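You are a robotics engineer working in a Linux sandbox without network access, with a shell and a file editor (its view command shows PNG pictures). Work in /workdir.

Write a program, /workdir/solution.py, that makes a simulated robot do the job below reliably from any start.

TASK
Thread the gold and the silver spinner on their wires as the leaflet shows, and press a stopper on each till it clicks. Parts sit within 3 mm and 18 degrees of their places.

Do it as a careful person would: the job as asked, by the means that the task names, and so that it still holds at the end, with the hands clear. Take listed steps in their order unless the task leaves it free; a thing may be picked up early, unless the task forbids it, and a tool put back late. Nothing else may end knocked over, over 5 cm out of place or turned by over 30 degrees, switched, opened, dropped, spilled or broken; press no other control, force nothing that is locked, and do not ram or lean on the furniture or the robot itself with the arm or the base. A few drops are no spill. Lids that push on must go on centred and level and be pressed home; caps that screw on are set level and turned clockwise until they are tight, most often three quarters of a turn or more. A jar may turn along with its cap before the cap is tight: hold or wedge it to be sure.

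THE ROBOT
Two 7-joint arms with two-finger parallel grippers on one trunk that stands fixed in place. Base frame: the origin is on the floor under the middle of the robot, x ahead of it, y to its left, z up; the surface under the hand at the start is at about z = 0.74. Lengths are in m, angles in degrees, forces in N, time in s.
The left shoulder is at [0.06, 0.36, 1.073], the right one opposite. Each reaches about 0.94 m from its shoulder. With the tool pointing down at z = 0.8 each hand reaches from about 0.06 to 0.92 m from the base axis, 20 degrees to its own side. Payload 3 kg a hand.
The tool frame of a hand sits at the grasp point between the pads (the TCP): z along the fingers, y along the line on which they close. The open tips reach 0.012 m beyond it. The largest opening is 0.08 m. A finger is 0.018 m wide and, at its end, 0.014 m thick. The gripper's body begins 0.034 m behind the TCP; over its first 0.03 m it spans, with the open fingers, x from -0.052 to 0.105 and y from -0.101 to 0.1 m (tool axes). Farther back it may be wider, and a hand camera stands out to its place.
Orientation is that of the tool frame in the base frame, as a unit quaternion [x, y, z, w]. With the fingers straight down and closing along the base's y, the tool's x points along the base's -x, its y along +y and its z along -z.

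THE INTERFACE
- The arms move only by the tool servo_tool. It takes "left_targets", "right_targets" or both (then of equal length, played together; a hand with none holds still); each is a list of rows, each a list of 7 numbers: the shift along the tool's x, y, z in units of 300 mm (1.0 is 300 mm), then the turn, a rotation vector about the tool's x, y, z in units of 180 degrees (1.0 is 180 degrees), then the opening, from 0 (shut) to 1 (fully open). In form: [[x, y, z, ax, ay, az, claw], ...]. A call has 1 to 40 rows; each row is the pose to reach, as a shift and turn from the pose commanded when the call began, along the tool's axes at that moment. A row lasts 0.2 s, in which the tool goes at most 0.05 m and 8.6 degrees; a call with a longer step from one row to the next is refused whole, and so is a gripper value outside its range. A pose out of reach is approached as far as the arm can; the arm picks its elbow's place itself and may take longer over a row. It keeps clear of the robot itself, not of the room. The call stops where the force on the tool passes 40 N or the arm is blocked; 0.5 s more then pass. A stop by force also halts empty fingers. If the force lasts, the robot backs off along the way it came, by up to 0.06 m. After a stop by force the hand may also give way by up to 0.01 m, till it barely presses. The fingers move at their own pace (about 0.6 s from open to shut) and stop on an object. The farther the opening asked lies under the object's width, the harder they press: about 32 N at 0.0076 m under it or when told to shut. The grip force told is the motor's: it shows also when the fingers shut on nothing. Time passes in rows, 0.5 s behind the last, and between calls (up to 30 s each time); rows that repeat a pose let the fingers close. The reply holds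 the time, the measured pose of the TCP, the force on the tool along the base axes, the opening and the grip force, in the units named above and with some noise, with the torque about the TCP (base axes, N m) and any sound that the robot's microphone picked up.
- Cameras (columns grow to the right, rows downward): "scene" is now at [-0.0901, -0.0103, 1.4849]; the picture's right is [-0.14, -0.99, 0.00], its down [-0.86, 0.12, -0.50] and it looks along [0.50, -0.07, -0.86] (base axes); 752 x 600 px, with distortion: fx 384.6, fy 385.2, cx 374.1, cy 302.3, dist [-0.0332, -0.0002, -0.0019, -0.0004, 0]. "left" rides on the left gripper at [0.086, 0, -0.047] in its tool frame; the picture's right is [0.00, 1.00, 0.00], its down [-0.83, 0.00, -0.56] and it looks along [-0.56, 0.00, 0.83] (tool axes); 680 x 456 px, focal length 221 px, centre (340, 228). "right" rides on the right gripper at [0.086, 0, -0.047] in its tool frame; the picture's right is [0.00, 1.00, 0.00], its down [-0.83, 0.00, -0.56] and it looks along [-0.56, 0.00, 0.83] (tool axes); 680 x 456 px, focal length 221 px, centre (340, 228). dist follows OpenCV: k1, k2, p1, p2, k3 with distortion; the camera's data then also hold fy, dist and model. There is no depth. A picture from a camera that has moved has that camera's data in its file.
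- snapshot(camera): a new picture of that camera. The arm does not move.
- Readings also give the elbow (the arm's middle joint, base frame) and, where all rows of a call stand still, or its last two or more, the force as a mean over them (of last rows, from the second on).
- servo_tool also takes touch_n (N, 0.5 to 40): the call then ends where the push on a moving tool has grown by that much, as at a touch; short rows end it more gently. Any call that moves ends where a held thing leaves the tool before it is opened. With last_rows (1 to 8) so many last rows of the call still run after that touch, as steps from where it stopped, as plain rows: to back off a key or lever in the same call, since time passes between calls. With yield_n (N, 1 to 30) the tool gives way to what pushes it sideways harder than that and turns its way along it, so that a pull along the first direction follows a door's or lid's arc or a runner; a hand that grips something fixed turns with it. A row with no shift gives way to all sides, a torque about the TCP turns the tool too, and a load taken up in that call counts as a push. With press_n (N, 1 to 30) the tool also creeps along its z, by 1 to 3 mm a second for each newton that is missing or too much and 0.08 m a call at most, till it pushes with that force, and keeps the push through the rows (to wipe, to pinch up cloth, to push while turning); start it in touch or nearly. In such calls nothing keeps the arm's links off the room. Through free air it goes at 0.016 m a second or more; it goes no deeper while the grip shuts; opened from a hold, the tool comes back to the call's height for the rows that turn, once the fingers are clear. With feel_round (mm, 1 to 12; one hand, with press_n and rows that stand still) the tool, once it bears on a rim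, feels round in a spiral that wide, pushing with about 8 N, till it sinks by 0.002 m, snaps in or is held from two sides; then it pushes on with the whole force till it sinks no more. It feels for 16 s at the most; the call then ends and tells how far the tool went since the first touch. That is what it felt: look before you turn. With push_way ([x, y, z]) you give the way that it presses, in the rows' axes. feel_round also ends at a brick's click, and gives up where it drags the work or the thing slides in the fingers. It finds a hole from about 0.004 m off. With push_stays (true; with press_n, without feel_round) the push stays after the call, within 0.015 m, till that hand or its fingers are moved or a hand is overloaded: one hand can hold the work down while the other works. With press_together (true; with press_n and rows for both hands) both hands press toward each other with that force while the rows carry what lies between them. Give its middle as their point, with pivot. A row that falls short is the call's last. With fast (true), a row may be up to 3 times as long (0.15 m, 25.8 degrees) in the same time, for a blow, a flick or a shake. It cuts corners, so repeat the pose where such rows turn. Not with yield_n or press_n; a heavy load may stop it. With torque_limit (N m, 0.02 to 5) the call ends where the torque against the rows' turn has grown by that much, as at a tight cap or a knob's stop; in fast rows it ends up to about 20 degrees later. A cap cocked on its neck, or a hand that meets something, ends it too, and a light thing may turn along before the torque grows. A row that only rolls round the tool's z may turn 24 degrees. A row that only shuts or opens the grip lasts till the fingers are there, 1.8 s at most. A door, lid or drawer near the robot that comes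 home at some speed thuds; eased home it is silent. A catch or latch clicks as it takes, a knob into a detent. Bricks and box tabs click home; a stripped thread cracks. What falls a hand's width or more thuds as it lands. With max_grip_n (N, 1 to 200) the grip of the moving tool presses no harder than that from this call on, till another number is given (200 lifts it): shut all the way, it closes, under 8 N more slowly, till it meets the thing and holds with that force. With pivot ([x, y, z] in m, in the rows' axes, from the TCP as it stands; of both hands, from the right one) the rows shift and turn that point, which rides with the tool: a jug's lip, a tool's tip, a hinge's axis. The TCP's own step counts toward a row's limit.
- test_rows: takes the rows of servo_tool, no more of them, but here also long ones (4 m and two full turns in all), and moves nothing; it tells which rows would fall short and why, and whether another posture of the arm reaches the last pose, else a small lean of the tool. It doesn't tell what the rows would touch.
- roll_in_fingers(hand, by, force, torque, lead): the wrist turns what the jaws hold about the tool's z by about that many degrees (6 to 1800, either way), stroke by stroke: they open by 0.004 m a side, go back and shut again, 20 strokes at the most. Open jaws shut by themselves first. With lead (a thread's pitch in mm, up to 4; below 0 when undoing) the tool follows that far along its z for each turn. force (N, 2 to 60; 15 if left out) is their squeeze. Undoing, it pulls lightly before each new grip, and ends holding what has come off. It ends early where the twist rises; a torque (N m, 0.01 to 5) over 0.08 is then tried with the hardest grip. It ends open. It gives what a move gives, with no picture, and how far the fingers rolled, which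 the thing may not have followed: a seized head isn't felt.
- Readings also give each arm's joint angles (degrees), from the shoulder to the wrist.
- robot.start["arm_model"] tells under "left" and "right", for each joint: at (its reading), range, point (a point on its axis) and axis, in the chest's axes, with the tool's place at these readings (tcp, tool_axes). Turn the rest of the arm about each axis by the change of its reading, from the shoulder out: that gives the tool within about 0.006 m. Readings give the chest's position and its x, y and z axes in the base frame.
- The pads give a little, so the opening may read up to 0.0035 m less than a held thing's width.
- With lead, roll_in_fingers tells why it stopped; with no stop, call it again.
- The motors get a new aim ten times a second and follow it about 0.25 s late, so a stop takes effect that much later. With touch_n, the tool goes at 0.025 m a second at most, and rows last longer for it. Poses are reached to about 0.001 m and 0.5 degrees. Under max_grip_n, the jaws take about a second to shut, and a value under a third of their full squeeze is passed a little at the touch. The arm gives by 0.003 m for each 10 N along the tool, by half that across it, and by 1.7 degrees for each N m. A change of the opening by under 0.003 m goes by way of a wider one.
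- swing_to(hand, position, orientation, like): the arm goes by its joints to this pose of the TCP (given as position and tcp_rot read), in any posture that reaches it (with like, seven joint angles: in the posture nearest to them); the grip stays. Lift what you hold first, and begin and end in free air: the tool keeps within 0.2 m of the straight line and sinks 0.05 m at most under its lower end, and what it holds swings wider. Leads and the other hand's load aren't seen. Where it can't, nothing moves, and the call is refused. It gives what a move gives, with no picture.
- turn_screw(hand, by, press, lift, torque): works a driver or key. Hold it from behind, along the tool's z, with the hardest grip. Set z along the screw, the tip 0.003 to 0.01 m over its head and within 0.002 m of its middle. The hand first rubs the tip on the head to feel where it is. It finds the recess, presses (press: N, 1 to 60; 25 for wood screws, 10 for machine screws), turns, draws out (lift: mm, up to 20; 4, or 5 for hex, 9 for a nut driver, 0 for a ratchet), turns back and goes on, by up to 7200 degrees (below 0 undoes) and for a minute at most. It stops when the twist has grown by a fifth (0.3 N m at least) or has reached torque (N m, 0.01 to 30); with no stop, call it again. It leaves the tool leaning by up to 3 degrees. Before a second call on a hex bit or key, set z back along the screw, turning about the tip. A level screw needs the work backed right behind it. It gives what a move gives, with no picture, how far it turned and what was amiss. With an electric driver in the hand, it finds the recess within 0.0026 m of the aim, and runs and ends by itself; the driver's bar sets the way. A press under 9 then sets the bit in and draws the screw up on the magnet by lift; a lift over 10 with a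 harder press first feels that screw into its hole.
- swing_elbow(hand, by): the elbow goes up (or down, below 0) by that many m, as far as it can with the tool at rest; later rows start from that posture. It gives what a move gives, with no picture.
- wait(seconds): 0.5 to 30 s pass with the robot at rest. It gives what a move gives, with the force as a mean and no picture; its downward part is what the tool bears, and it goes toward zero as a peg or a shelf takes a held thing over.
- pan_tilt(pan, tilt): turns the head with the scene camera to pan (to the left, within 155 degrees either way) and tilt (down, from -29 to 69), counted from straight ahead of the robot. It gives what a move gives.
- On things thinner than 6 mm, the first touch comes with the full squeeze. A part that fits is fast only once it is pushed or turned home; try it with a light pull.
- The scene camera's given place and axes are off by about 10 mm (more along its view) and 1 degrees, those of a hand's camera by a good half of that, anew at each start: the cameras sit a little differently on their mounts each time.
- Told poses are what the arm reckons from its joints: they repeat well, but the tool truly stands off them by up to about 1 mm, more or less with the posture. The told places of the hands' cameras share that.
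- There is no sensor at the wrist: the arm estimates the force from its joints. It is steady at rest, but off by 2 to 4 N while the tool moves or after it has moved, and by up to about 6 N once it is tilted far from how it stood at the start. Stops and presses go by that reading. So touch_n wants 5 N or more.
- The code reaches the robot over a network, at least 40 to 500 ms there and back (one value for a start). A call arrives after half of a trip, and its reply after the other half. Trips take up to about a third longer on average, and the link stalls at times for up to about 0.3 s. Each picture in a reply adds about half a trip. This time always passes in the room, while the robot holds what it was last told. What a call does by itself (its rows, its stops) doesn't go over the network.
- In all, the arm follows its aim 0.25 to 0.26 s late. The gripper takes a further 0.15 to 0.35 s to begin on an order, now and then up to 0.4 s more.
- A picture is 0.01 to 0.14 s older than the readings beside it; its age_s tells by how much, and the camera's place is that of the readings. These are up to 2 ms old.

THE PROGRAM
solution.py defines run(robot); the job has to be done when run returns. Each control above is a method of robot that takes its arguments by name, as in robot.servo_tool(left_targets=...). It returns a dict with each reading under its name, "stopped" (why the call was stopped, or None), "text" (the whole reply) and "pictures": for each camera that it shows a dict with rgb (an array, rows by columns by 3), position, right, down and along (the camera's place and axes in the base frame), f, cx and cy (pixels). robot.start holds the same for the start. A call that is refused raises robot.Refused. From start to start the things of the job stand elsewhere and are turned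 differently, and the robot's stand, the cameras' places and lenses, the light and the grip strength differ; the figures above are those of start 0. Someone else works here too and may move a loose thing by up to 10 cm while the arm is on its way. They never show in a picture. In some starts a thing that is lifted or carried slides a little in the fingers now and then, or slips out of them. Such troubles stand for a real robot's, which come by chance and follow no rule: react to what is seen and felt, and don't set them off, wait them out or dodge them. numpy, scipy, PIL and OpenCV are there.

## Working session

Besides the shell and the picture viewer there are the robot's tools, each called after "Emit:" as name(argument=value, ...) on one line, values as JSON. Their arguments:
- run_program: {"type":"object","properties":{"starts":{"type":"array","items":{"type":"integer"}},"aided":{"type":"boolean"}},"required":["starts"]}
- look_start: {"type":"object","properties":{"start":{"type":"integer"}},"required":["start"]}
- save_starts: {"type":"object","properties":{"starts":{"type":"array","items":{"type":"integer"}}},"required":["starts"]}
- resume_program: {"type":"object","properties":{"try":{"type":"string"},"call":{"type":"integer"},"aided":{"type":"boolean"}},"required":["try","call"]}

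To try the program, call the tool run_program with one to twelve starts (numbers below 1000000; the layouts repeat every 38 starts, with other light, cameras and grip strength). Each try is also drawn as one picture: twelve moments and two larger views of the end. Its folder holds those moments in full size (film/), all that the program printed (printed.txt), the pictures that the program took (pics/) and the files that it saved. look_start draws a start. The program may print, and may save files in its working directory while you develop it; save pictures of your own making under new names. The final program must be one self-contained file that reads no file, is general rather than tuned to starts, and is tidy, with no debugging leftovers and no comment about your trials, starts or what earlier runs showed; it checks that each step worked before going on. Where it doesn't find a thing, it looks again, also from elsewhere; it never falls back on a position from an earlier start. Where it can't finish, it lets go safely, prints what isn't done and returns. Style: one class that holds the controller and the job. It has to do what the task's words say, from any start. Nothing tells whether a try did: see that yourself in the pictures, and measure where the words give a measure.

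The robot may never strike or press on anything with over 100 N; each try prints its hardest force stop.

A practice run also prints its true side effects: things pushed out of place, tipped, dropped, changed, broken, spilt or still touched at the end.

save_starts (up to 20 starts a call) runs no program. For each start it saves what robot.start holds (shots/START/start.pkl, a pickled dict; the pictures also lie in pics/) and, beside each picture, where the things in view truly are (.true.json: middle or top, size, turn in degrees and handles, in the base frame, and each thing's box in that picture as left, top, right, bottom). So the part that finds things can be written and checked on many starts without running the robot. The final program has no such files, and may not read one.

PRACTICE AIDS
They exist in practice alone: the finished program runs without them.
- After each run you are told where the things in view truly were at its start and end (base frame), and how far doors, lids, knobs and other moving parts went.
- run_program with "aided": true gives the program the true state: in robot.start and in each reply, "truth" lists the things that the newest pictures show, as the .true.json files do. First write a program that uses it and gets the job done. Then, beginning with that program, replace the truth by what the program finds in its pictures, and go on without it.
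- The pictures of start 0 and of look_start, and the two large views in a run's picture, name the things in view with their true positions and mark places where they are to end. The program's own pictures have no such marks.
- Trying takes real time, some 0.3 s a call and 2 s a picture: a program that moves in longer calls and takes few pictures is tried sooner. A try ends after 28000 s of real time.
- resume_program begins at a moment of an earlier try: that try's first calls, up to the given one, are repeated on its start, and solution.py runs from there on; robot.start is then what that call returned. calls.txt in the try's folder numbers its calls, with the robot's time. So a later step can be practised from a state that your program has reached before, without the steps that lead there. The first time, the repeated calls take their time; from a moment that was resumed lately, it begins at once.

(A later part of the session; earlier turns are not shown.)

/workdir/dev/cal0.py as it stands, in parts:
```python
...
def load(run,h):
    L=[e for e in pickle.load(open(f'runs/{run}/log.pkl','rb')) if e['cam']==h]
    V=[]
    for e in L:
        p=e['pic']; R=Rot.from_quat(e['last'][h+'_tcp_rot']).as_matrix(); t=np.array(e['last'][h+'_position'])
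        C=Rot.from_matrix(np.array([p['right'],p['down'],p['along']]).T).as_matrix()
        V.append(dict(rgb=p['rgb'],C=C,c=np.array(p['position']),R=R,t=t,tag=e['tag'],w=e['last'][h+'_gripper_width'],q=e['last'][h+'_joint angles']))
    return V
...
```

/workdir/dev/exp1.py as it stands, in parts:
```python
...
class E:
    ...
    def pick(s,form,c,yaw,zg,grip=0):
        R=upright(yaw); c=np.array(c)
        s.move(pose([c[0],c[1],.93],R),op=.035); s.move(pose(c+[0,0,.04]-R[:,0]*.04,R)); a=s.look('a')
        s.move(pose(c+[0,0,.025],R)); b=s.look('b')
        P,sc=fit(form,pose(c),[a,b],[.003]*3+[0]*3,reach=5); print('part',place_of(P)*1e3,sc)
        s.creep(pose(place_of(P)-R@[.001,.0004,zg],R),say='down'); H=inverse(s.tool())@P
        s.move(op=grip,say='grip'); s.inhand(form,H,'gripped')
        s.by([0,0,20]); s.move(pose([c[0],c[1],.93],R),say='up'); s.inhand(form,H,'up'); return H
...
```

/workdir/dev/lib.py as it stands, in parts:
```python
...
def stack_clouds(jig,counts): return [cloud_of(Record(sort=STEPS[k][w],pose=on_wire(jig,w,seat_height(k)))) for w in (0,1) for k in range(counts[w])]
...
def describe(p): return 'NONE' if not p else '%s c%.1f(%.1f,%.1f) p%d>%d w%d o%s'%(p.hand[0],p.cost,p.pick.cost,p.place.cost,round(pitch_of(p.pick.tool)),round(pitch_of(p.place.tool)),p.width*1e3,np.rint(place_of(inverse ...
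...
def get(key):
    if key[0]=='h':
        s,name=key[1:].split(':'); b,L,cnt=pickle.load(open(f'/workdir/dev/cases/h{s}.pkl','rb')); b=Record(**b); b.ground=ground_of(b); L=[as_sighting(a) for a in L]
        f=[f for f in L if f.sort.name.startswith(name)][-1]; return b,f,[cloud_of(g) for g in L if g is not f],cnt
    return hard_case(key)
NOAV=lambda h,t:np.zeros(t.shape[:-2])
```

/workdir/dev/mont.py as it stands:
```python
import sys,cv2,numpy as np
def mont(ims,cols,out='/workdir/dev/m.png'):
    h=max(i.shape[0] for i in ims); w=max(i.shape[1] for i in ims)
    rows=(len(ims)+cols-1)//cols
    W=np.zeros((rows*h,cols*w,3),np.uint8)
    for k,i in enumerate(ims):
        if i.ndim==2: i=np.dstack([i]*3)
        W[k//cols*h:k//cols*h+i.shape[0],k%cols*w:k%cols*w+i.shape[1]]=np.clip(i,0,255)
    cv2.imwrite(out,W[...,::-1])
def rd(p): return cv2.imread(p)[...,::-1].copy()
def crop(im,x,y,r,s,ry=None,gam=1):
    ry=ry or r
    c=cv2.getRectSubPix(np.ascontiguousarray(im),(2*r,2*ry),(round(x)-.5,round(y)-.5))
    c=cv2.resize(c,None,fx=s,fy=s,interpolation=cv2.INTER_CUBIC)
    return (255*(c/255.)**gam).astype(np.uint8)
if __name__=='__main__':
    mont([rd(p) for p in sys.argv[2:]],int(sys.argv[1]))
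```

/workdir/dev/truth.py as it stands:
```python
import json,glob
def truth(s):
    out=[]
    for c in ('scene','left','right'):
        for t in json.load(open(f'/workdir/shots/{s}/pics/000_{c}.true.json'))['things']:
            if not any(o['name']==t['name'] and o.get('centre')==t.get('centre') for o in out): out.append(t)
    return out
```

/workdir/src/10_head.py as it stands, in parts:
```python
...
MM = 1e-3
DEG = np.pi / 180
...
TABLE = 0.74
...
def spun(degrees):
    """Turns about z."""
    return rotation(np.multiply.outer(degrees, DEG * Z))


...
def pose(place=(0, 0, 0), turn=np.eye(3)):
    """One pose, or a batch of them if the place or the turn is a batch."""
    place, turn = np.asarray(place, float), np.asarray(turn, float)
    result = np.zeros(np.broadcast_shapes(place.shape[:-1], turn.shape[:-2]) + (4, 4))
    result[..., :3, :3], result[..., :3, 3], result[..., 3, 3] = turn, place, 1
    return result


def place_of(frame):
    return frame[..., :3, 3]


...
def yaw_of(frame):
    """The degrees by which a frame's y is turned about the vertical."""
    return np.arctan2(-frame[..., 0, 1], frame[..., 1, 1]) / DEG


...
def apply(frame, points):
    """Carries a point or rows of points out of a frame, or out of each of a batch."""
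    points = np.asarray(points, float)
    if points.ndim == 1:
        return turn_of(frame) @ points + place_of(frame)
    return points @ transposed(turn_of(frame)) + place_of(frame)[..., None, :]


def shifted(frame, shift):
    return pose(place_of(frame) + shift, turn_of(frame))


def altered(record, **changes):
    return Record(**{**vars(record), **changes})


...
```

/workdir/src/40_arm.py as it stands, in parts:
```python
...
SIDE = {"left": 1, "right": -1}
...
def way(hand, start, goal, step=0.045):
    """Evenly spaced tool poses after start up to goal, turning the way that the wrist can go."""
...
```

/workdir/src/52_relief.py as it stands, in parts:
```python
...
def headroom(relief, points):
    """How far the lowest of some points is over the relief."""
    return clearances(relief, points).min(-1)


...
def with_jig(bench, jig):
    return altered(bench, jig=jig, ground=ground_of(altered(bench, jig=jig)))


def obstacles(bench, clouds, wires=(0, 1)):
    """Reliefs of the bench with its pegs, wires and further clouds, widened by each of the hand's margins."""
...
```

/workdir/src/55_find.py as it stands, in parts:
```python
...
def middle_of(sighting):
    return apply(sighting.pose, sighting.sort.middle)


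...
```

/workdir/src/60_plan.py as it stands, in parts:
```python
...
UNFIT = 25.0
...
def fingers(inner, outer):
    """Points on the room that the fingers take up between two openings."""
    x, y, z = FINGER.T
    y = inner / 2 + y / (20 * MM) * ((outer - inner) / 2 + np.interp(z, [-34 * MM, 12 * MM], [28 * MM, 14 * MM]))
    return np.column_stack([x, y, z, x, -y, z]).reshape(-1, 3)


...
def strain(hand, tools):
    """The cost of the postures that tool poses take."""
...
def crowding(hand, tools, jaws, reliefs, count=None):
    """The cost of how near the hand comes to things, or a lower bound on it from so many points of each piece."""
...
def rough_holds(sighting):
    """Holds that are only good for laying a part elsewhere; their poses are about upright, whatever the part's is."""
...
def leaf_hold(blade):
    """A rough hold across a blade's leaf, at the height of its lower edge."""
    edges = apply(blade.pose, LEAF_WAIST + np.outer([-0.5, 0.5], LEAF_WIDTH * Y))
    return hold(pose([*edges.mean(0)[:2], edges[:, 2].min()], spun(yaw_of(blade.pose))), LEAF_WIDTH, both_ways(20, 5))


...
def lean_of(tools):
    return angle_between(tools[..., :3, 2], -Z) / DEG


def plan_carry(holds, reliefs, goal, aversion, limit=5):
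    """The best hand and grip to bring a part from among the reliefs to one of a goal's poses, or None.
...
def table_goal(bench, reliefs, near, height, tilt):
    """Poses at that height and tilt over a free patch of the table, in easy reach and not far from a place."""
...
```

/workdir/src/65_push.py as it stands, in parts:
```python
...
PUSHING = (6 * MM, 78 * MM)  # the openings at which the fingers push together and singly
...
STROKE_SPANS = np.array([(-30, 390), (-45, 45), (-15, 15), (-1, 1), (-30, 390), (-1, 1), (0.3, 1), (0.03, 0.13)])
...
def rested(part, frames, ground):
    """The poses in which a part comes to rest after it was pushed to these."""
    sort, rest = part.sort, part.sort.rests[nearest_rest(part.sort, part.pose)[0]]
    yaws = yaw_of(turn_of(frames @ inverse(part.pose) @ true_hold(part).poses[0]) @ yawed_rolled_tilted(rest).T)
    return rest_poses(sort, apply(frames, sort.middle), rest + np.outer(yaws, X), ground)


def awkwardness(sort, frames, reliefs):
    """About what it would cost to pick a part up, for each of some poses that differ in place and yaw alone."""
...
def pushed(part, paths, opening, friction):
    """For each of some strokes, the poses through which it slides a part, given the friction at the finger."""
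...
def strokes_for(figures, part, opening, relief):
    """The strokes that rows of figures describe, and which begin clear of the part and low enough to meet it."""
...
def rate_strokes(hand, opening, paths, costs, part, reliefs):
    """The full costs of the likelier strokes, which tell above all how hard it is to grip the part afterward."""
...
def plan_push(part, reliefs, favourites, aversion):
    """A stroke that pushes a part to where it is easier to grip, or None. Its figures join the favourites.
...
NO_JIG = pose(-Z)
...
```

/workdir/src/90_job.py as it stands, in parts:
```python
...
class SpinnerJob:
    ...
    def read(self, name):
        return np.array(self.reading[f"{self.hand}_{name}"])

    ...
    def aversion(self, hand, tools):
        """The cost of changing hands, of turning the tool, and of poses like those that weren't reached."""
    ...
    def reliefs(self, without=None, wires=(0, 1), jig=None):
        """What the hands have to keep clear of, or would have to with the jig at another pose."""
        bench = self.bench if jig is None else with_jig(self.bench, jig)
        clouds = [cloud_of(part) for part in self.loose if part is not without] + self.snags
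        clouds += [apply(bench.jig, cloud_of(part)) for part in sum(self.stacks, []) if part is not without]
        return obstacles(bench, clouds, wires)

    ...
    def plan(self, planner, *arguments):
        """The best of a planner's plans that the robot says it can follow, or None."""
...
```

View /workdir/dev/m.png

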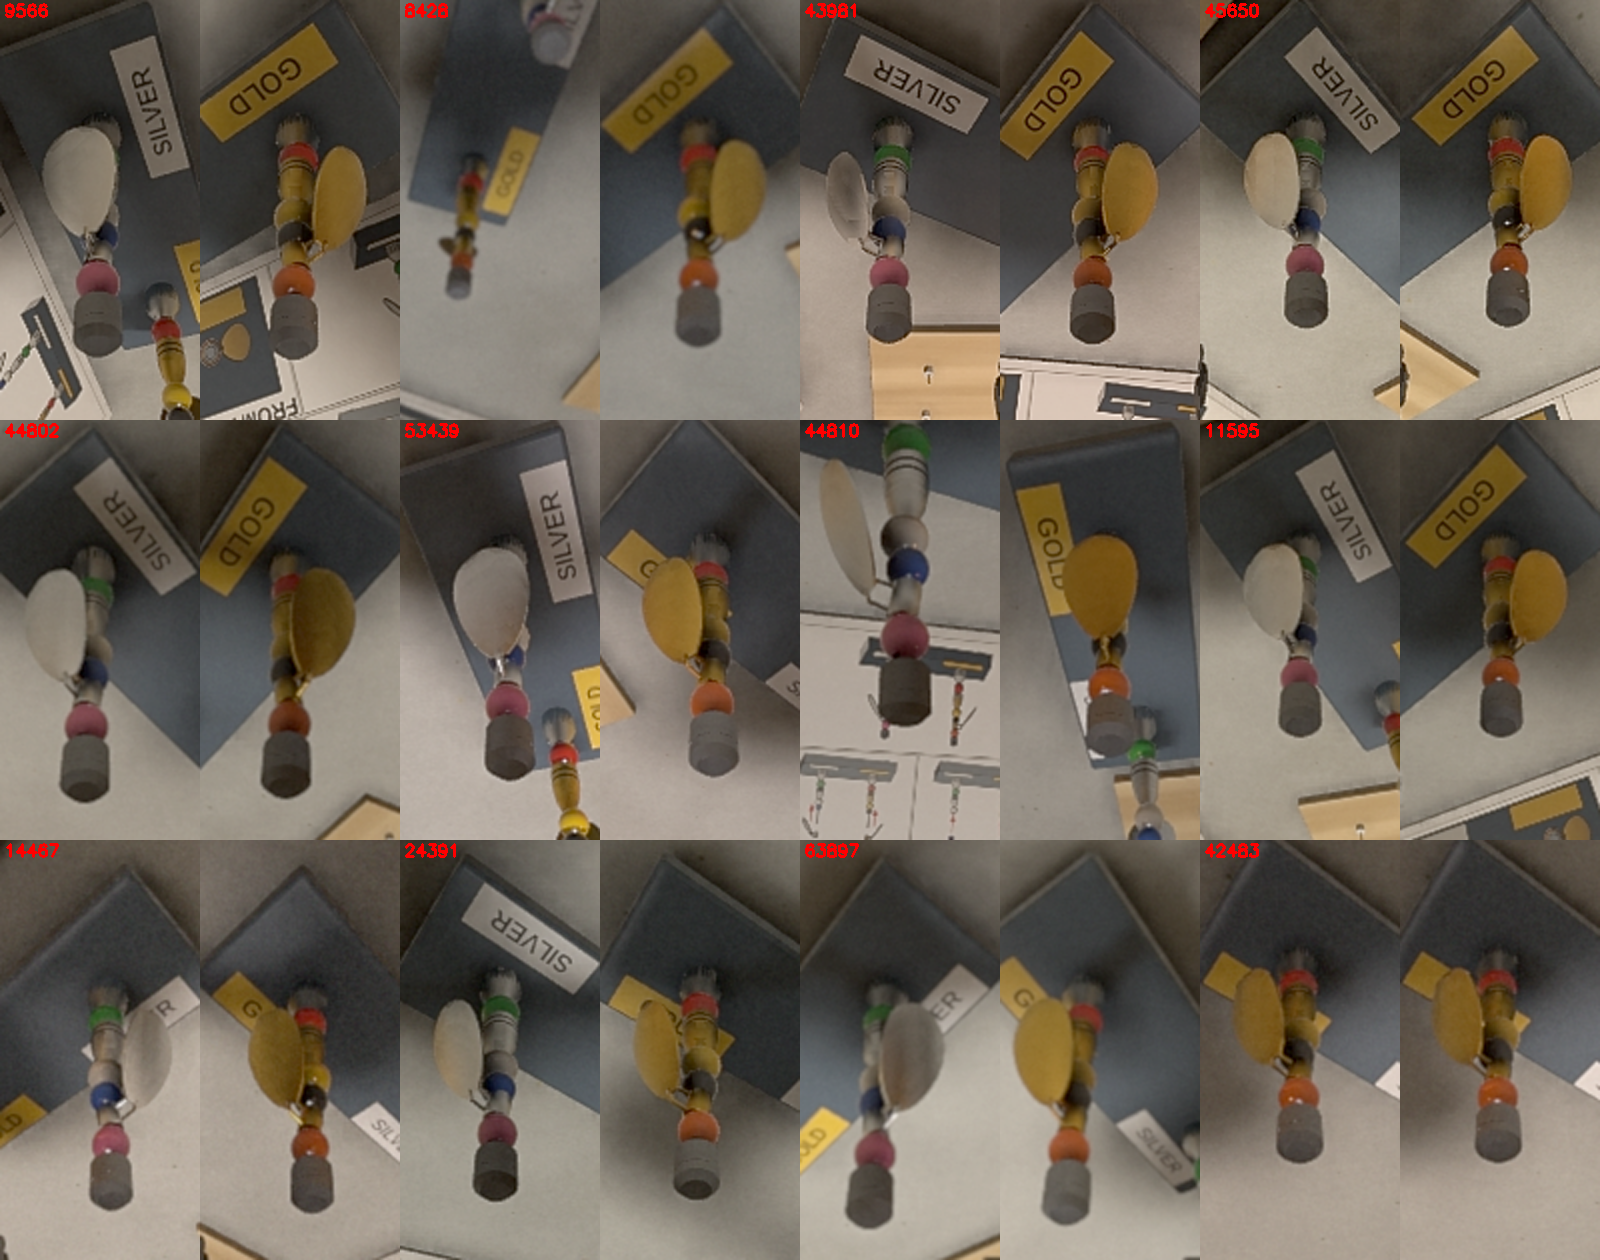

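```bash
cd /workdir; cat > dev/v45.py <<'EOF'
exec(open('/workdir/dev/lib.py').read())
b,f,C,cnt=get('37:silver')
def RA(jig): return obstacles(with_jig(b,jig),C+stack_clouds(jig,cnt))
R=RA(NO_JIG); G=table_goal(b,RA(b.jig),place_of(f.pose),.02,0); fav=[]
for k in range(5):
    p=plan_push(f,R,fav,NOAV)
    if not p: print('none'); continue
    print(p.hand,'%.1f'%p.pick.cost,p.pick.opening,'lean %.0f yaw %.0f'%(lean_of(p.pick.tool),yaw_of(p.pick.tool)),place_of(p.pick.tool)*1e3,place_of(p.place.tool-p.pick.tool)*1e3)
    path=way(p.hand,p.pick.tool,p.place.tool,.02); jaws=fingers(p.pick.opening,p.pick.opening)
    if k<2:
      for dx in (0,-40,-80,-120,-160): print('   ',dx,['%6.0f'%crowding(p.hand,path,jaws,RA(shifted(b.jig,np.array([dx,dy,0])*MM))).max() for dy in (120,80,40,0,-40,-80,-120)])
    f.pose=rested(f,pushed(f,np.array([[p.pick.tool,p.place.tool]]),p.pick.opening,.5)[:,-1],R[1])[0]
    print('  ->',place_of(f.pose)*1e3,np.arctan2(f.pose[1,0],f.pose[0,0])/DEG,[describe(plan_carry(H,R,G,NOAV)) for H in (rough_holds(f),[leaf_hold(f)])],flush=True)
EOF
OMP_NUM_THREADS=1 python dev/v45.py; grep -n -v "servo_tool$\|snapshot$\|test_rows$\|swing_to$" runs/033_start24391/calls.txt | head; cat runs/033_start24391/printed.txt
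```

```text
right 13.7 0.006 lean 35 yaw 157 [845.9  -45.38 758.7 ] [-67.53  94.34   0.  ]
    0 ['   436', '  3284', '  2775', '  4190', '  4560', '  3781', '  1721']
    -40 ['  5077', '  5828', '  4573', '  5611', '  5828', '  4065', '  1032']
    -80 ['  5670', '  5536', '  5482', '  5670', '  4940', '  2125', '   338']
    -120 ['  5337', '  4012', '  1846', '  3874', '  2685', '   514', '    24']
    -160 ['    64', '  1622', '   423', '     6', '   858', '    79', '     0']
  -> [798.31  77.68 746.9 ] -163.0538984577316 ['l c1.8(0.5,0.1) p-10>-10 w9 o[3. 7.]', 'l c2.3(0.9,0.1) p0>0 w24 o[0. 8.]']
left 0.7 0.006 lean 5 yaw 8 [771.38  30.82 755.35] [-16.98  41.41   0.  ]
    0 ['  4150', '  3977', '   432', '  2407', '  1094', '     0', '     0']
    -40 ['     0', '     0', '     0', '     0', '     0', '     0', '     0']
    -80 ['     0', '     0', '     0', '     0', '     0', '     0', '     0']
    -120 ['     0', '     0', '     0', '     0', '     0', '     0', '     0']
    -160 ['     0', '     0', '     0', '     0', '     0', '     0', '     0']
  -> [792.82  89.35 746.9 ] 159.32368732346777 ['l c1.7(0.3,0.1) p-10>-10 w9 o[3. 7.]', 'l c2.2(0.8,0.1) p0>0 w24 o[0. 8.]']
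left 0.6 0.006 lean 2 yaw -25 [778.88  58.75 754.19] [-18.11  39.41   0.  ]
  -> [781.4  113.24 746.9 ] 143.72745858635446 ['l c1.4(0.4,0.1) p0>0 w9 o[3. 6.]', 'NONE']
left 0.6 0.006 lean 0 yaw 21 [798.88 136.71 753.72] [-16.14 -30.85   0.  ]
  -> [771.51 103.89 746.9 ] 126.80933658151513 ['l c1.5(0.5,0.1) p0>0 w9 o[3. 6.]', 'l c3.4(0.7,0.1) p0>0 w24 o[3. 8.]']
left 0.7 0.006 lean 5 yaw -135 [713.22 127.82 760.99] [ 52.77 -29.04   0.  ]
  -> [786.62 103.23 746.9 ] 139.98097507029138 ['l c1.7(0.3,0.1) p-10>-10 w9 o[3. 7.]', 'l c4.2(2.3,0.1) p0>0 w24 o[2. 8.]']
Setback: the right hand was stopped on its way (stopped in row 6 (right hand): the arm was blocked (forearm on something outside); the commanded pose is now the measured one).
Setback: the silver blade isn't on its wire.
Setback: the pink bead is not in the fingers.
```

```bash
cd /workdir; cat > dev/v46.py <<'EOF'
exec(open('/workdir/dev/lib.py').read())
b,f,C,cnt=get('37:silver')
def RA(jig): return obstacles(with_jig(b,jig),C+stack_clouds(jig,cnt))
for d in eval(sys.argv[1]):
    R=RA(shifted(b.jig,np.array([*d[:2],0])*MM)@pose(turn=spun(d[2]))); fav=[]; o=[]
    for k in range(2):
        p=plan_push(f,R,fav,NOAV); o.append(p and '%s %.1f o%d l%.0f y%.0f %s'%(p.hand[0],p.pick.cost,p.pick.opening*1e3,lean_of(p.pick.tool),yaw_of(p.pick.tool),np.rint(place_of(p.place.tool-p.pick.tool)*1e3)[:2]))
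    print(d,o,flush=True)
EOF
export OMP_NUM_THREADS=1; python dev/v46.py "[(-60,0,0),(-100,0,0),(-140,0,0),(-80,40,0),(-120,40,0),(-40,0,25),(0,0,0)]" > /tmp/a.txt & python dev/v46.py "[(-80,0,0),(-120,0,0),(-160,0,0),(-80,-40,0),(-120,-40,0),(-40,0,-25),(0,0,81)]"; wait; cat /tmp/a.txt
```

```text
(-80, 0, 0) ['l 20.1 o78 l45 y179 [-48.  65.]', 'l 14.3 o78 l42 y-177 [-47.  76.]']
(-120, 0, 0) ['l 14.7 o6 l40 y-175 [-32. -69.]', 'l 11.5 o6 l36 y-162 [-33. -78.]']
(-160, 0, 0) ['r 17.0 o6 l28 y153 [-66. 112.]', 'r 7.1 o6 l31 y162 [-74. 107.]']
(-80, -40, 0) ['l 21.0 o78 l41 y-159 [-28. -73.]', 'l 10.0 o78 l35 y-153 [-35. -84.]']
(-120, -40, 0) ['l 14.7 o6 l40 y-175 [-32. -69.]', 'l 10.5 o6 l46 y-163 [-35. -71.]']
(-40, 0, -25) [None, 'r 25.2 o78 l17 y-14 [-22.  26.]']
(0, 0, 81) [None, None]
(-60, 0, 0) ['l 26.3 o78 l36 y180 [-10. -35.]', 'r 22.0 o78 l16 y-30 [-41.  53.]']
(-100, 0, 0) ['l 18.3 o6 l46 y-159 [-28. -54.]', 'l 17.5 o6 l44 y-172 [-30. -52.]']
(-140, 0, 0) ['l 14.7 o6 l40 y-175 [-32. -69.]', 'l 10.5 o6 l46 y-163 [-35. -71.]']
(-80, 40, 0) ['l 24.4 o6 l26 y-13 [-22. -48.]', 'l 22.3 o6 l25 y-10 [-24. -51.]']
(-120, 40, 0) ['l 21.9 o78 l44 y-171 [-29.  69.]', 'l 17.2 o78 l43 y-178 [-40.  68.]']
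(-40, 0, 25) ['l 23.4 o78 l37 y-180 [-16. -46.]', 'l 20.0 o78 l31 y-161 [-18. -48.]']
(0, 0, 0) [None, None]
```

```bash
cd /workdir; cat > dev/v47.py <<'EOF'
import json,glob,os,sys,numpy as np
d=sys.argv[1]; C={int(l.split()[0]):l.split() for l in open(d+'/calls.txt') if l[0].isdigit()}
o=[]
for n,l in C.items():
    if not int(sys.argv[2])<=n<=int(sys.argv[3]): continue
    J=glob.glob(f'{d}/pics/{n:03d}_*.json')
    if J: j=json.load(open(J[0])); o.append('\n%d %s %s%s'%(n,l[1],J[0].split('_')[-1][0],np.rint(np.array(j['position'])*1e3).astype(int)))
    else: o.append({'servo_tool':'.','swing_to':'S','test_rows':'t'}[l[3]])
print(''.join(o).replace('\n',' | '))
EOF
python dev/v47.py runs/033_start24391 380 700
```

```text
Traceback (most recent call last):
  File "/workdir/dev/v47.py", line 8, in <module>
    else: o.append({'servo_tool':'.','swing_to':'S','test_rows':'t'}[l[3]])
                   ~~~~~~~~~~~~~~~~~~~~~~~~~~~~~~~~~~~~~~~~~~~~~~~~~^^^^^^
KeyError: 'snapshot'
```

```bash
cd /workdir; cat > dev/v48.py <<'EOF'
exec(open('/workdir/dev/lib.py').read())
b,f,C,cnt=get(sys.argv[1])
def RA(jig): return obstacles(with_jig(b,jig),C+stack_clouds(jig,cnt))
from scipy.spatial.transform import Rotation as Ro
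T=Ro.random(120000,random_state=1).as_matrix(); T=T[T[:,2,2]<-.3]; print(len(T))
for d in eval(sys.argv[2]):
  R=RA(shifted(b.jig,np.array([*d[:2],0])*MM)@pose(turn=spun(d[2]))); print(d)
  for off in ((0,-26),(0,26),(10,-20),(10,24),(-15,-26),(-15,20)):
    o=[]
    for hand in SIDE:
        best=(1e9,)
        for op,side in ((.006,1),(.006,-1),(.078,1),(.078,-1)):
            tools=pose(middle_of(f)+np.array([*off,0])*MM,T)@pose(side*(op/2+.007)*Y-.012*Z); jaws=fingers(op,op)
            tips=apply(tools,jaws[jaws[:,2]>.011][:16]); lift=1.6*MM-headroom(R[3],tips); tools[:,2,3]+=lift
            z=apply(tools,jaws[(jaws[:,2]>.011)&(jaws[:,1]*side<0)][:8])[...,2].min(1)
            c=strain(hand,tools)+lean_of(tools)/20; k=np.flatnonzero((c<15)&(z<TABLE+.006))
            if not len(k): continue
            c=c[k]+crowding(hand,tools[k],jaws,R,300); j=k[np.argsort(c)[:20]]
            c=strain(hand,tools[j])+lean_of(tools[j])/20+crowding(hand,tools[j],jaws,R); t=tools[j[c.argmin()]]
            if c.min()<best[0]: best=(c.min(),'%s %6.1f o%d s%d l%.0f dir%.0f y%.0f roll%.0f'%(hand[0],c.min(),op*1e3,side,lean_of(t),np.arctan2(t[1,2],t[0,2])/DEG,yaw_of(t),np.arcsin(t[2,1])/DEG))
        o.append('%-48s'%best[-1])
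    print('  ',off,*o,flush=True)
EOF
export OMP_NUM_THREADS=1; python dev/v48.py 37:silver "[(0,0,0),(-43,0,0),(0,-43,0)]" > /tmp/a.txt & python dev/v48.py 37:silver "[(-30,-30,0),(-30,30,0),(0,43,0)]"; wait; cat /tmp/a.txt
```

```text
41884
(-30, -30, 0)
   (0, -26) l    4.1 o78 s1 l26 dir-6 y-3 roll-2             r    1.4 o78 s-1 l15 dir5 y-3 roll2             
   (0, 26) l    1.6 o78 s1 l23 dir11 y7 roll2               r    5.8 o78 s1 l18 dir45 y50 roll-2            
   (10, -20) l    5.7 o78 s1 l26 dir0 y1 roll-0               r    2.4 o78 s-1 l17 dir-16 y-17 roll0          
   (10, 24) l    1.9 o78 s-1 l26 dir25 y-151 roll2           r   12.4 o78 s1 l40 dir63 y4 roll36             
   (-15, -26) l    2.6 o78 s1 l23 dir-4 y-6 roll1              r    0.8 o78 s1 l7 dir-20 y139 roll-2           
   (-15, 20) l    1.2 o78 s-1 l12 dir25 y-144 roll2           r    1.4 o78 s1 l17 dir53 y62 roll-3            
(-30, 30, 0)
   (0, -26) l    3.9 o78 s-1 l31 dir26 y-153 roll1           r    1.8 o6 s-1 l19 dir33 y-2 roll11            
   (0, 26) l    1.8 o78 s-1 l22 dir32 y-147 roll1           r    4.8 o78 s1 l37 dir59 y12 roll29            
   (10, -20) l    5.1 o78 s-1 l34 dir26 y-156 roll-2          r    2.7 o78 s1 l36 dir51 y1 roll29             
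   (10, 24) l    3.2 o78 s1 l23 dir5 y-4 roll4               r    7.8 o78 s1 l37 dir59 y12 roll29            
   (-15, -26) l    1.7 o78 s-1 l22 dir-62 y-68 roll2           r    0.8 o78 s-1 l7 dir-7 y-26 roll2            
   (-15, 20) l    1.2 o78 s-1 l12 dir25 y-144 roll2           r    1.7 o78 s1 l20 dir68 y74 roll-2            
(0, 43, 0)
   (0, -26) l    5.1 o78 s1 l26 dir9 y4 roll3                r    2.2 o78 s1 l35 dir56 y1 roll30             
   (0, 26) l    1.8 o78 s-1 l22 dir32 y-147 roll1           r    5.8 o78 s1 l41 dir68 y18 roll34            
   (10, -20) l    6.3 o78 s-1 l32 dir17 y-170 roll-4          r    3.2 o78 s1 l35 dir56 y1 roll30             
   (10, 24) l    3.7 o78 s-1 l38 dir38 y-152 roll-8          r   11.4 o78 s1 l40 dir63 y4 roll36             
   (-15, -26) l    4.0 o78 s1 l29 dir7 y-24 roll16             r    1.2 o78 s-1 l3 dir10 y-32 roll2            
   (-15, 20) l    1.2 o78 s-1 l12 dir25 y-144 roll2           r    2.6 o78 s1 l36 dir69 y19 roll29            
41884
(0, 0, 0)
   (0, -26) l    8.5 o78 s-1 l28 dir29 y-151 roll0           r    2.3 o78 s1 l35 dir63 y11 roll29            
   (0, 26) l    2.4 o78 s1 l17 dir-7 y1 roll-2              r    7.2 o78 s-1 l15 dir5 y-3 roll2             
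   (10, -20) l   51.2 o78 s-1 l26 dir25 y-151 roll2           r    4.4 o78 s1 l38 dir59 y-8 roll36            
   (10, 24) l    3.2 o78 s1 l23 dir5 y-4 roll4               r   33.0 o78 s1 l44 dir68 y4 roll41             
   (-15, -26) l    3.9 o78 s-1 l22 dir32 y-147 roll1           r    0.9 o78 s-1 l6 dir-26 y-38 roll1           
   (-15, 20) l    1.4 o78 s1 l17 dir-7 y1 roll-2              r    3.1 o78 s-1 l10 dir-5 y-15 roll2           
(-43, 0, 0)
   (0, -26) l    5.0 o78 s-1 l26 dir25 y-151 roll2           r    1.3 o78 s-1 l15 dir5 y-3 roll2             
   (0, 26) l    1.6 o78 s1 l23 dir11 y7 roll2               r    2.5 o78 s-1 l19 dir-20 y-26 roll2          
   (10, -20) l    9.6 o78 s-1 l26 dir-41 y-45 roll2           r    2.2 o6 s-1 l23 dir25 y-6 roll13            
   (10, 24) l    1.9 o78 s-1 l26 dir25 y-151 roll2           r    5.3 o78 s-1 l20 dir-10 y-17 roll2          
   (-15, -26) l    1.7 o78 s-1 l22 dir-62 y-68 roll2           r    0.8 o78 s1 l7 dir-20 y139 roll-2           
   (-15, 20) l    1.2 o78 s-1 l12 dir25 y-144 roll2           r    1.3 o78 s1 l17 dir53 y62 roll-3            
(0, -43, 0)
   (0, -26) l   10.2 o78 s1 l23 dir-4 y-6 roll1              r    1.9 o78 s-1 l10 dir-5 y-15 roll2           
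   (0, 26) l    1.6 o78 s1 l23 dir11 y7 roll2               r   12.6 o78 s1 l17 dir47 y54 roll-2            
   (10, -20) l   15.2 o78 s1 l26 dir9 y4 roll3                r    3.7 o78 s-1 l15 dir5 y-3 roll2             
   (10, 24) l    1.9 o78 s-1 l26 dir25 y-151 roll2           r  100.9 o78 s-1 l20 dir37 y-138 roll1          
   (-15, -26) l    4.3 o78 s1 l17 dir-7 y1 roll-2              r    1.0 o78 s-1 l7 dir-3 y-18 roll2            
   (-15, 20) l    1.2 o78 s-1 l12 dir25 y-144 roll2           r    3.5 o78 s1 l6 dir-20 y138 roll-2           
```

```bash
cd /workdir; for r in 028_start39 028_start62 028_start69 030_start46 031_start80; do echo $r; grep -A3 "choose_plan lay by" runs/$r/out.txt | grep -B1 -A2 "set_jaws\|Setback" | cut -c1-130; done; cat > dev/v49.py <<'EOF'
exec(open('/workdir/dev/lib.py').read())
b,f,C,cnt=get('37:silver'); R=obstacles(b,C+stack_clouds(b.jig,cnt)); G=table_goal(b,R,place_of(f.pose),.02,0); m=middle_of(f)
for dx in (0,-15):
  for dy in (120,80,40,-40,-80,-120):
    o=[]
    for yaw in (-60,-30,0,30,60):
        g=altered(f,pose=pose(m+np.array([dx,dy,0])*MM,spun(yaw))@pose(-m)@f.pose)
        o.append('%7.0f/%s'%(awkwardness(f.sort,g.pose[None],R)[0],(lambda p:'%4.1f'%p.pick.cost if p else '  - ')(plan_carry([leaf_hold(g)],R,G,NOAV,UNFIT))))
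    print(dx,dy,*o,flush=True)
EOF
OMP_NUM_THREADS=1 python dev/v49.py
```

```text
028_start39
 677  1338 choose_plan lay by the leaf 6.3 
 681  1351 set_jaws width 22.1 F[-0.9 -1.3  1.6] 
 685  1358   ! row 4 (right hand): the held thing left the tool thud, thud [459.6 110.6 871.7] [0.1, -0.7, 0.0]
Setback: the silver blade is not in the fingers.
028_start62
 420   592 choose_plan lay by the leaf 6.5 
 424   603 set_jaws width 21.8 F[-1.9 -0.9  1.6] 
 431   616 ===== gold blade
 431   616 plan_carry r c3.5(1.3,1.3) p1>-40 w7 o[3. 6.] 
028_start69
 478   751 choose_plan lay by the leaf 6.9 
 482   762 set_jaws width 22.7 F[ 1.6 -0.8  2.2] 
Setback: the silver blade is not in the fingers.
 486   770 ===== silver blade
030_start46
 841  1641 choose_plan lay by the leaf 6.4 (4s)
 845  1653 set_jaws width 22.7 F[-0.2 -1.6 -2.1] 
 852  1667 ===== silver blade
 854  1672 plan_carry r c2.9(0.6,1.4) p1>-40 w7 o[3. 6.] 
031_start80
 599  1050 choose_plan lay by the leaf 6.4 
 603  1061 set_jaws width 22.5 F[0.7 0.3 1.7] 
 610  1076 ===== silver blade
 610  1076 plan_carry r c3.1(0.7,1.4) p1>-40 w7 o[3. 6.] 
0 120    8610/  -     4196/15.6    4754/14.4    7951/  -     6076/  - 
0 80    8735/  -     4446/18.9    4884/  -     8025/  -     6198/  - 
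0 40    9022/  -     4941/  -     5296/  -     8158/  -     6449/  - 
0 -40    8017/  -     4086/  -     4619/  -     7656/  -     5962/  - 
0 -80    7041/  -     3339/16.4    3867/15.1    6755/  -     5378/  - 
0 -120    6452/  -     2664/15.6    2711/14.1    6139/18.3    4960/  - 
-15 120    2834/15.0     416/13.0     576/13.1    2809/  -     3161/  - 
-15 80    2991/15.5     677/13.5     741/14.6    2892/  -     3220/  - 
-15 40    3412/19.5    1167/17.6    1148/  -     3164/  -     3409/  - 
-15 -40    2746/  -      768/16.2     868/14.5    2897/  -     3140/  - 
-15 -80    2244/19.8     355/15.5     450/14.4    2480/  -     2802/  - 
-15 -120    1968/11.2     139/ 9.6      79/ 9.3    2209/10.8    2648/  - 
```

```bash
cd /workdir; cat > dev/v50.py <<'EOF'
exec(open('/workdir/dev/lib.py').read())
STROKE_SPANS[2]=(-40,40)
def plan_push(part, reliefs, favourites, aversion,seed=0):
    def best_of(figures, hand, opening):
        paths, usable = strokes_for(figures, part, opening, reliefs[3])
        costs = rate_strokes(hand, opening, paths, np.where(usable, aversion(hand, paths[:, 0]), np.inf), part, reliefs)
        best = np.argsort(costs)[:12]
        pick = Record(tool=paths[best[0], 0], opening=opening, cost=(costs[best[0]] + 20 * opening) / 3)
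        return Record(hand=hand, pick=pick, place=Record(tool=paths[best[0], -1]), figures=figures[best],n=np.isfinite(costs).sum())
    def near(figures, spread, count):
        scattered = lots.normal(np.tile(figures, (count, 1)), spread * (high - low))
        return np.vstack([figures, np.clip(scattered, low, high)])
    lots, (low, high) = np.random.default_rng(len(favourites)+seed), STROKE_SPANS.T
    drawn = np.vstack([*(near(figures, 0.01, 15) for figures in favourites[-3:]), lots.uniform(low, high, (40000, len(low)))])
    plans = [best_of(drawn, hand, opening) for hand in SIDE for opening in PUSHING]
    for spread, count in ((0.08, 4),(0.08, 4),(0.06, 3), (0.05, 2),(0.05, 2), (0.025, 2),(0.025, 1)):
        plans.sort(key=lambda plan: plan.pick.cost); print('      ',['%s%d:%.1f/%d'%(p.hand[0],p.pick.opening*1e3,p.pick.cost,p.n) for p in plans])
        plans = [best_of(near(plan.figures, spread, 300), plan.hand, plan.pick.opening) for plan in plans[:count]]
    favourites.append(plans[0].figures[:1]); return plans[0]
b,f,C,cnt=get(sys.argv[1]); R=obstacles(b,C+stack_clouds(b.jig,cnt)); G=table_goal(b,R,place_of(f.pose),.02,0); fav=[]
for k in range(4):
    p=plan_push(f,R,fav,NOAV,int(sys.argv[2]))
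    print(p.hand,'%.1f'%p.pick.cost,p.pick.opening,p.figures[0],np.rint(place_of(p.place.tool-p.pick.tool)*1e3))
    f.pose=rested(f,pushed(f,np.array([[p.pick.tool,p.place.tool]]),p.pick.opening,.5)[:,-1],R[1])[0]; a=awkwardness(f.sort,f.pose[None],R)[0]
    print('  ->',place_of(f.pose)*1e3,np.arctan2(f.pose[1,0],f.pose[0,0])/DEG,a,flush=True)
    if a<6: break
EOF
export OMP_NUM_THREADS=1; python dev/v50.py 37:silver 0 > /tmp/a.txt & python dev/v50.py 37:silver 10; wait; cat /tmp/a.txt
```

```text
       ['l78:20.5/200', 'r78:20.6/200', 'l6:21.5/7', 'r6:21.6/13']
       ['r6:13.9/200', 'l6:19.7/106', 'l78:20.5/200', 'r78:20.6/200']
       ['r6:13.9/200', 'l6:19.7/200', 'l78:20.5/200', 'r78:20.5/200']
       ['r6:13.9/200', 'l6:17.2/200', 'l78:20.5/200']
       ['r6:13.6/200', 'l6:17.2/200']
       ['r6:13.6/200', 'l6:16.0/200']
       ['r6:13.1/200', 'l6:16.0/200']
right 13.1 0.006 [356.57 -13.37 -19.68   0.92 112.17   0.19   0.81   0.04] [-14.  34.   0.]
  -> [859.37   0.49 746.9 ] -166.8910000530322 4275.678212680852
       ['l78:12.9/200', 'r6:13.1/13', 'l6:16.6/19', 'r78:16.9/200']
       ['l78:12.9/200', 'r6:13.1/200', 'r78:14.5/200', 'l6:16.6/200']
       ['l78:12.9/200', 'r6:13.1/162', 'l6:14.1/200', 'r78:14.5/200']
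       ['l78:12.8/200', 'r6:13.1/200', 'l6:13.5/200']
       ['l78:12.8/200', 'r6:13.1/200']
       ['l78:12.8/200', 'r6:13.1/200']
       ['l78:12.4/200', 'r6:13.0/200']
left 12.2 0.078 [ 14.16 -13.57   3.49   0.87 247.53  -0.12   0.83   0.04] [-15. -35.   0.]
  -> [856.81 -10.85 746.9 ] -162.31581799355683 3719.07029691363
       ['l78:12.4/200', 'r6:12.9/32', 'r78:13.0/200', 'l6:20.4/12']
       ['l78:12.4/200', 'r6:12.7/200', 'r78:12.7/200', 'l6:18.7/200']
       ['l78:12.3/200', 'r6:12.5/200', 'r78:12.7/200', 'l6:16.1/200']
       ['l78:12.3/200', 'r6:12.5/200', 'r78:12.7/200']
       ['l78:12.3/200', 'r6:12.5/200']
       ['r6:12.3/200', 'l78:12.3/200']
       ['l78:12.2/200', 'r6:12.3/200']
left 12.0 0.078 [ 21.23 -12.58   4.54   0.73 251.9    0.02   0.82   0.04] [-12. -38.   0.]
  -> [853.75 -26.38 746.9 ] -160.61742826033048 2570.0657069160675
       ['r6:11.0/50', 'r78:11.6/200', 'l78:11.8/200', 'l6:22.8/4']
       ['r6:11.0/200', 'r78:11.4/200', 'l78:11.8/200', 'l6:20.6/40']
       ['r6:11.0/200', 'r78:11.4/200', 'l78:11.8/200', 'l6:20.2/200']
       ['r6:11.0/200', 'r78:11.4/200', 'l78:11.8/200']
       ['r6:11.0/200', 'r78:11.3/200']
       ['r6:11.0/200', 'r78:11.3/200']
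       ['r6:11.0/200', 'r78:11.2/200']
right 11.0 0.006 [358.04 -11.89 -19.97   0.91 109.68   0.2    0.8    0.04] [-12.  34.   0.]
  -> [851.57 -15.35 746.9 ] -170.61924093942628 1728.4532055736013
       ['l78:16.0/200', 'r6:20.6/14', 'r78:20.7/200', 'l6:21.7/8']
       ['l78:16.0/200', 'r6:18.2/200', 'r78:20.5/200', 'l6:20.9/126']
       ['l78:15.1/200', 'r6:17.5/200', 'l6:19.7/200', 'r78:20.5/200']
       ['l78:15.1/200', 'r6:17.5/200', 'l6:19.7/200']
       ['l78:15.1/200', 'r6:16.3/200']
       ['l78:14.8/200', 'r6:15.1/200']
       ['r6:13.2/200', 'l78:14.4/200']
right 13.2 0.006 [342.77  -5.69 -25.71   0.14 111.18   0.2    0.7    0.03] [-13.  32.   0.]
  -> [859.27   2.84 746.9 ] -170.06371779765038 4233.099972787479
       ['r6:13.4/18', 'l6:13.9/14', 'r78:17.3/200', 'l78:18.8/200']
       ['r6:13.4/200', 'l6:13.9/200', 'l78:17.1/200', 'r78:17.3/200']
       ['r6:13.2/152', 'l6:13.5/200', 'l78:14.7/200', 'r78:14.9/200']
       ['l6:13.0/200', 'r6:13.2/200', 'l78:13.3/200']
       ['l6:12.2/200', 'r6:13.2/200']
       ['l6:12.1/200', 'r6:13.2/200']
       ['l6:12.0/200', 'r6:13.2/200']
left 11.9 0.006 [379.41 -12.28  15.24   0.96 243.53   0.07   0.54   0.04] [-18. -37.   0.]
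  -> [843.93 -28.05 746.9 ] -171.90495779978662 834.902043981203
       ['l6:9.3/29', 'r78:10.5/200', 'r6:10.6/71', 'l78:12.1/200']
       ['l6:9.3/162', 'r6:9.5/200', 'r78:10.5/200', 'l78:10.5/200']
       ['r6:6.9/200', 'l6:9.1/129', 'r78:10.4/200', 'l78:10.4/200']
       ['r6:5.1/200', 'l6:8.9/194', 'r78:10.4/200']
       ['r6:3.9/200', 'l6:6.6/200']
       ['r6:3.6/200', 'l6:5.8/162']
       ['r6:3.1/200', 'l6:5.0/200']
right 3.1 0.006 [-21.26  -5.58 -11.4   -0.52 121.34  -0.07   0.56   0.11] [-56.  91.   0.]
  -> [785.41  60.9  746.9 ] -141.88909694586573 0.5994818562869506
```

```bash
cd /workdir; ls; cat src/*.py | cmp - solution.py && echo same; wc -l src/*.py solution.py; ls runs 2>/dev/null | tail -5
```

```text
dev
old
pics
runs
shots
solution.py
src
start0
same
   116 src/10_head.py
   112 src/20_shapes.py
    25 src/25_kit.py
   103 src/27_parts.py
   146 src/30_vision.py
    94 src/35_camera.py
    56 src/40_arm.py
    92 src/50_scene.py
    61 src/52_relief.py
   270 src/55_find.py
   256 src/60_plan.py
   187 src/65_push.py
   649 src/90_job.py
  2167 solution.py
  4334 total
033_start45650
033_start53439
033_start63897
033_start8428
033_start9566
```

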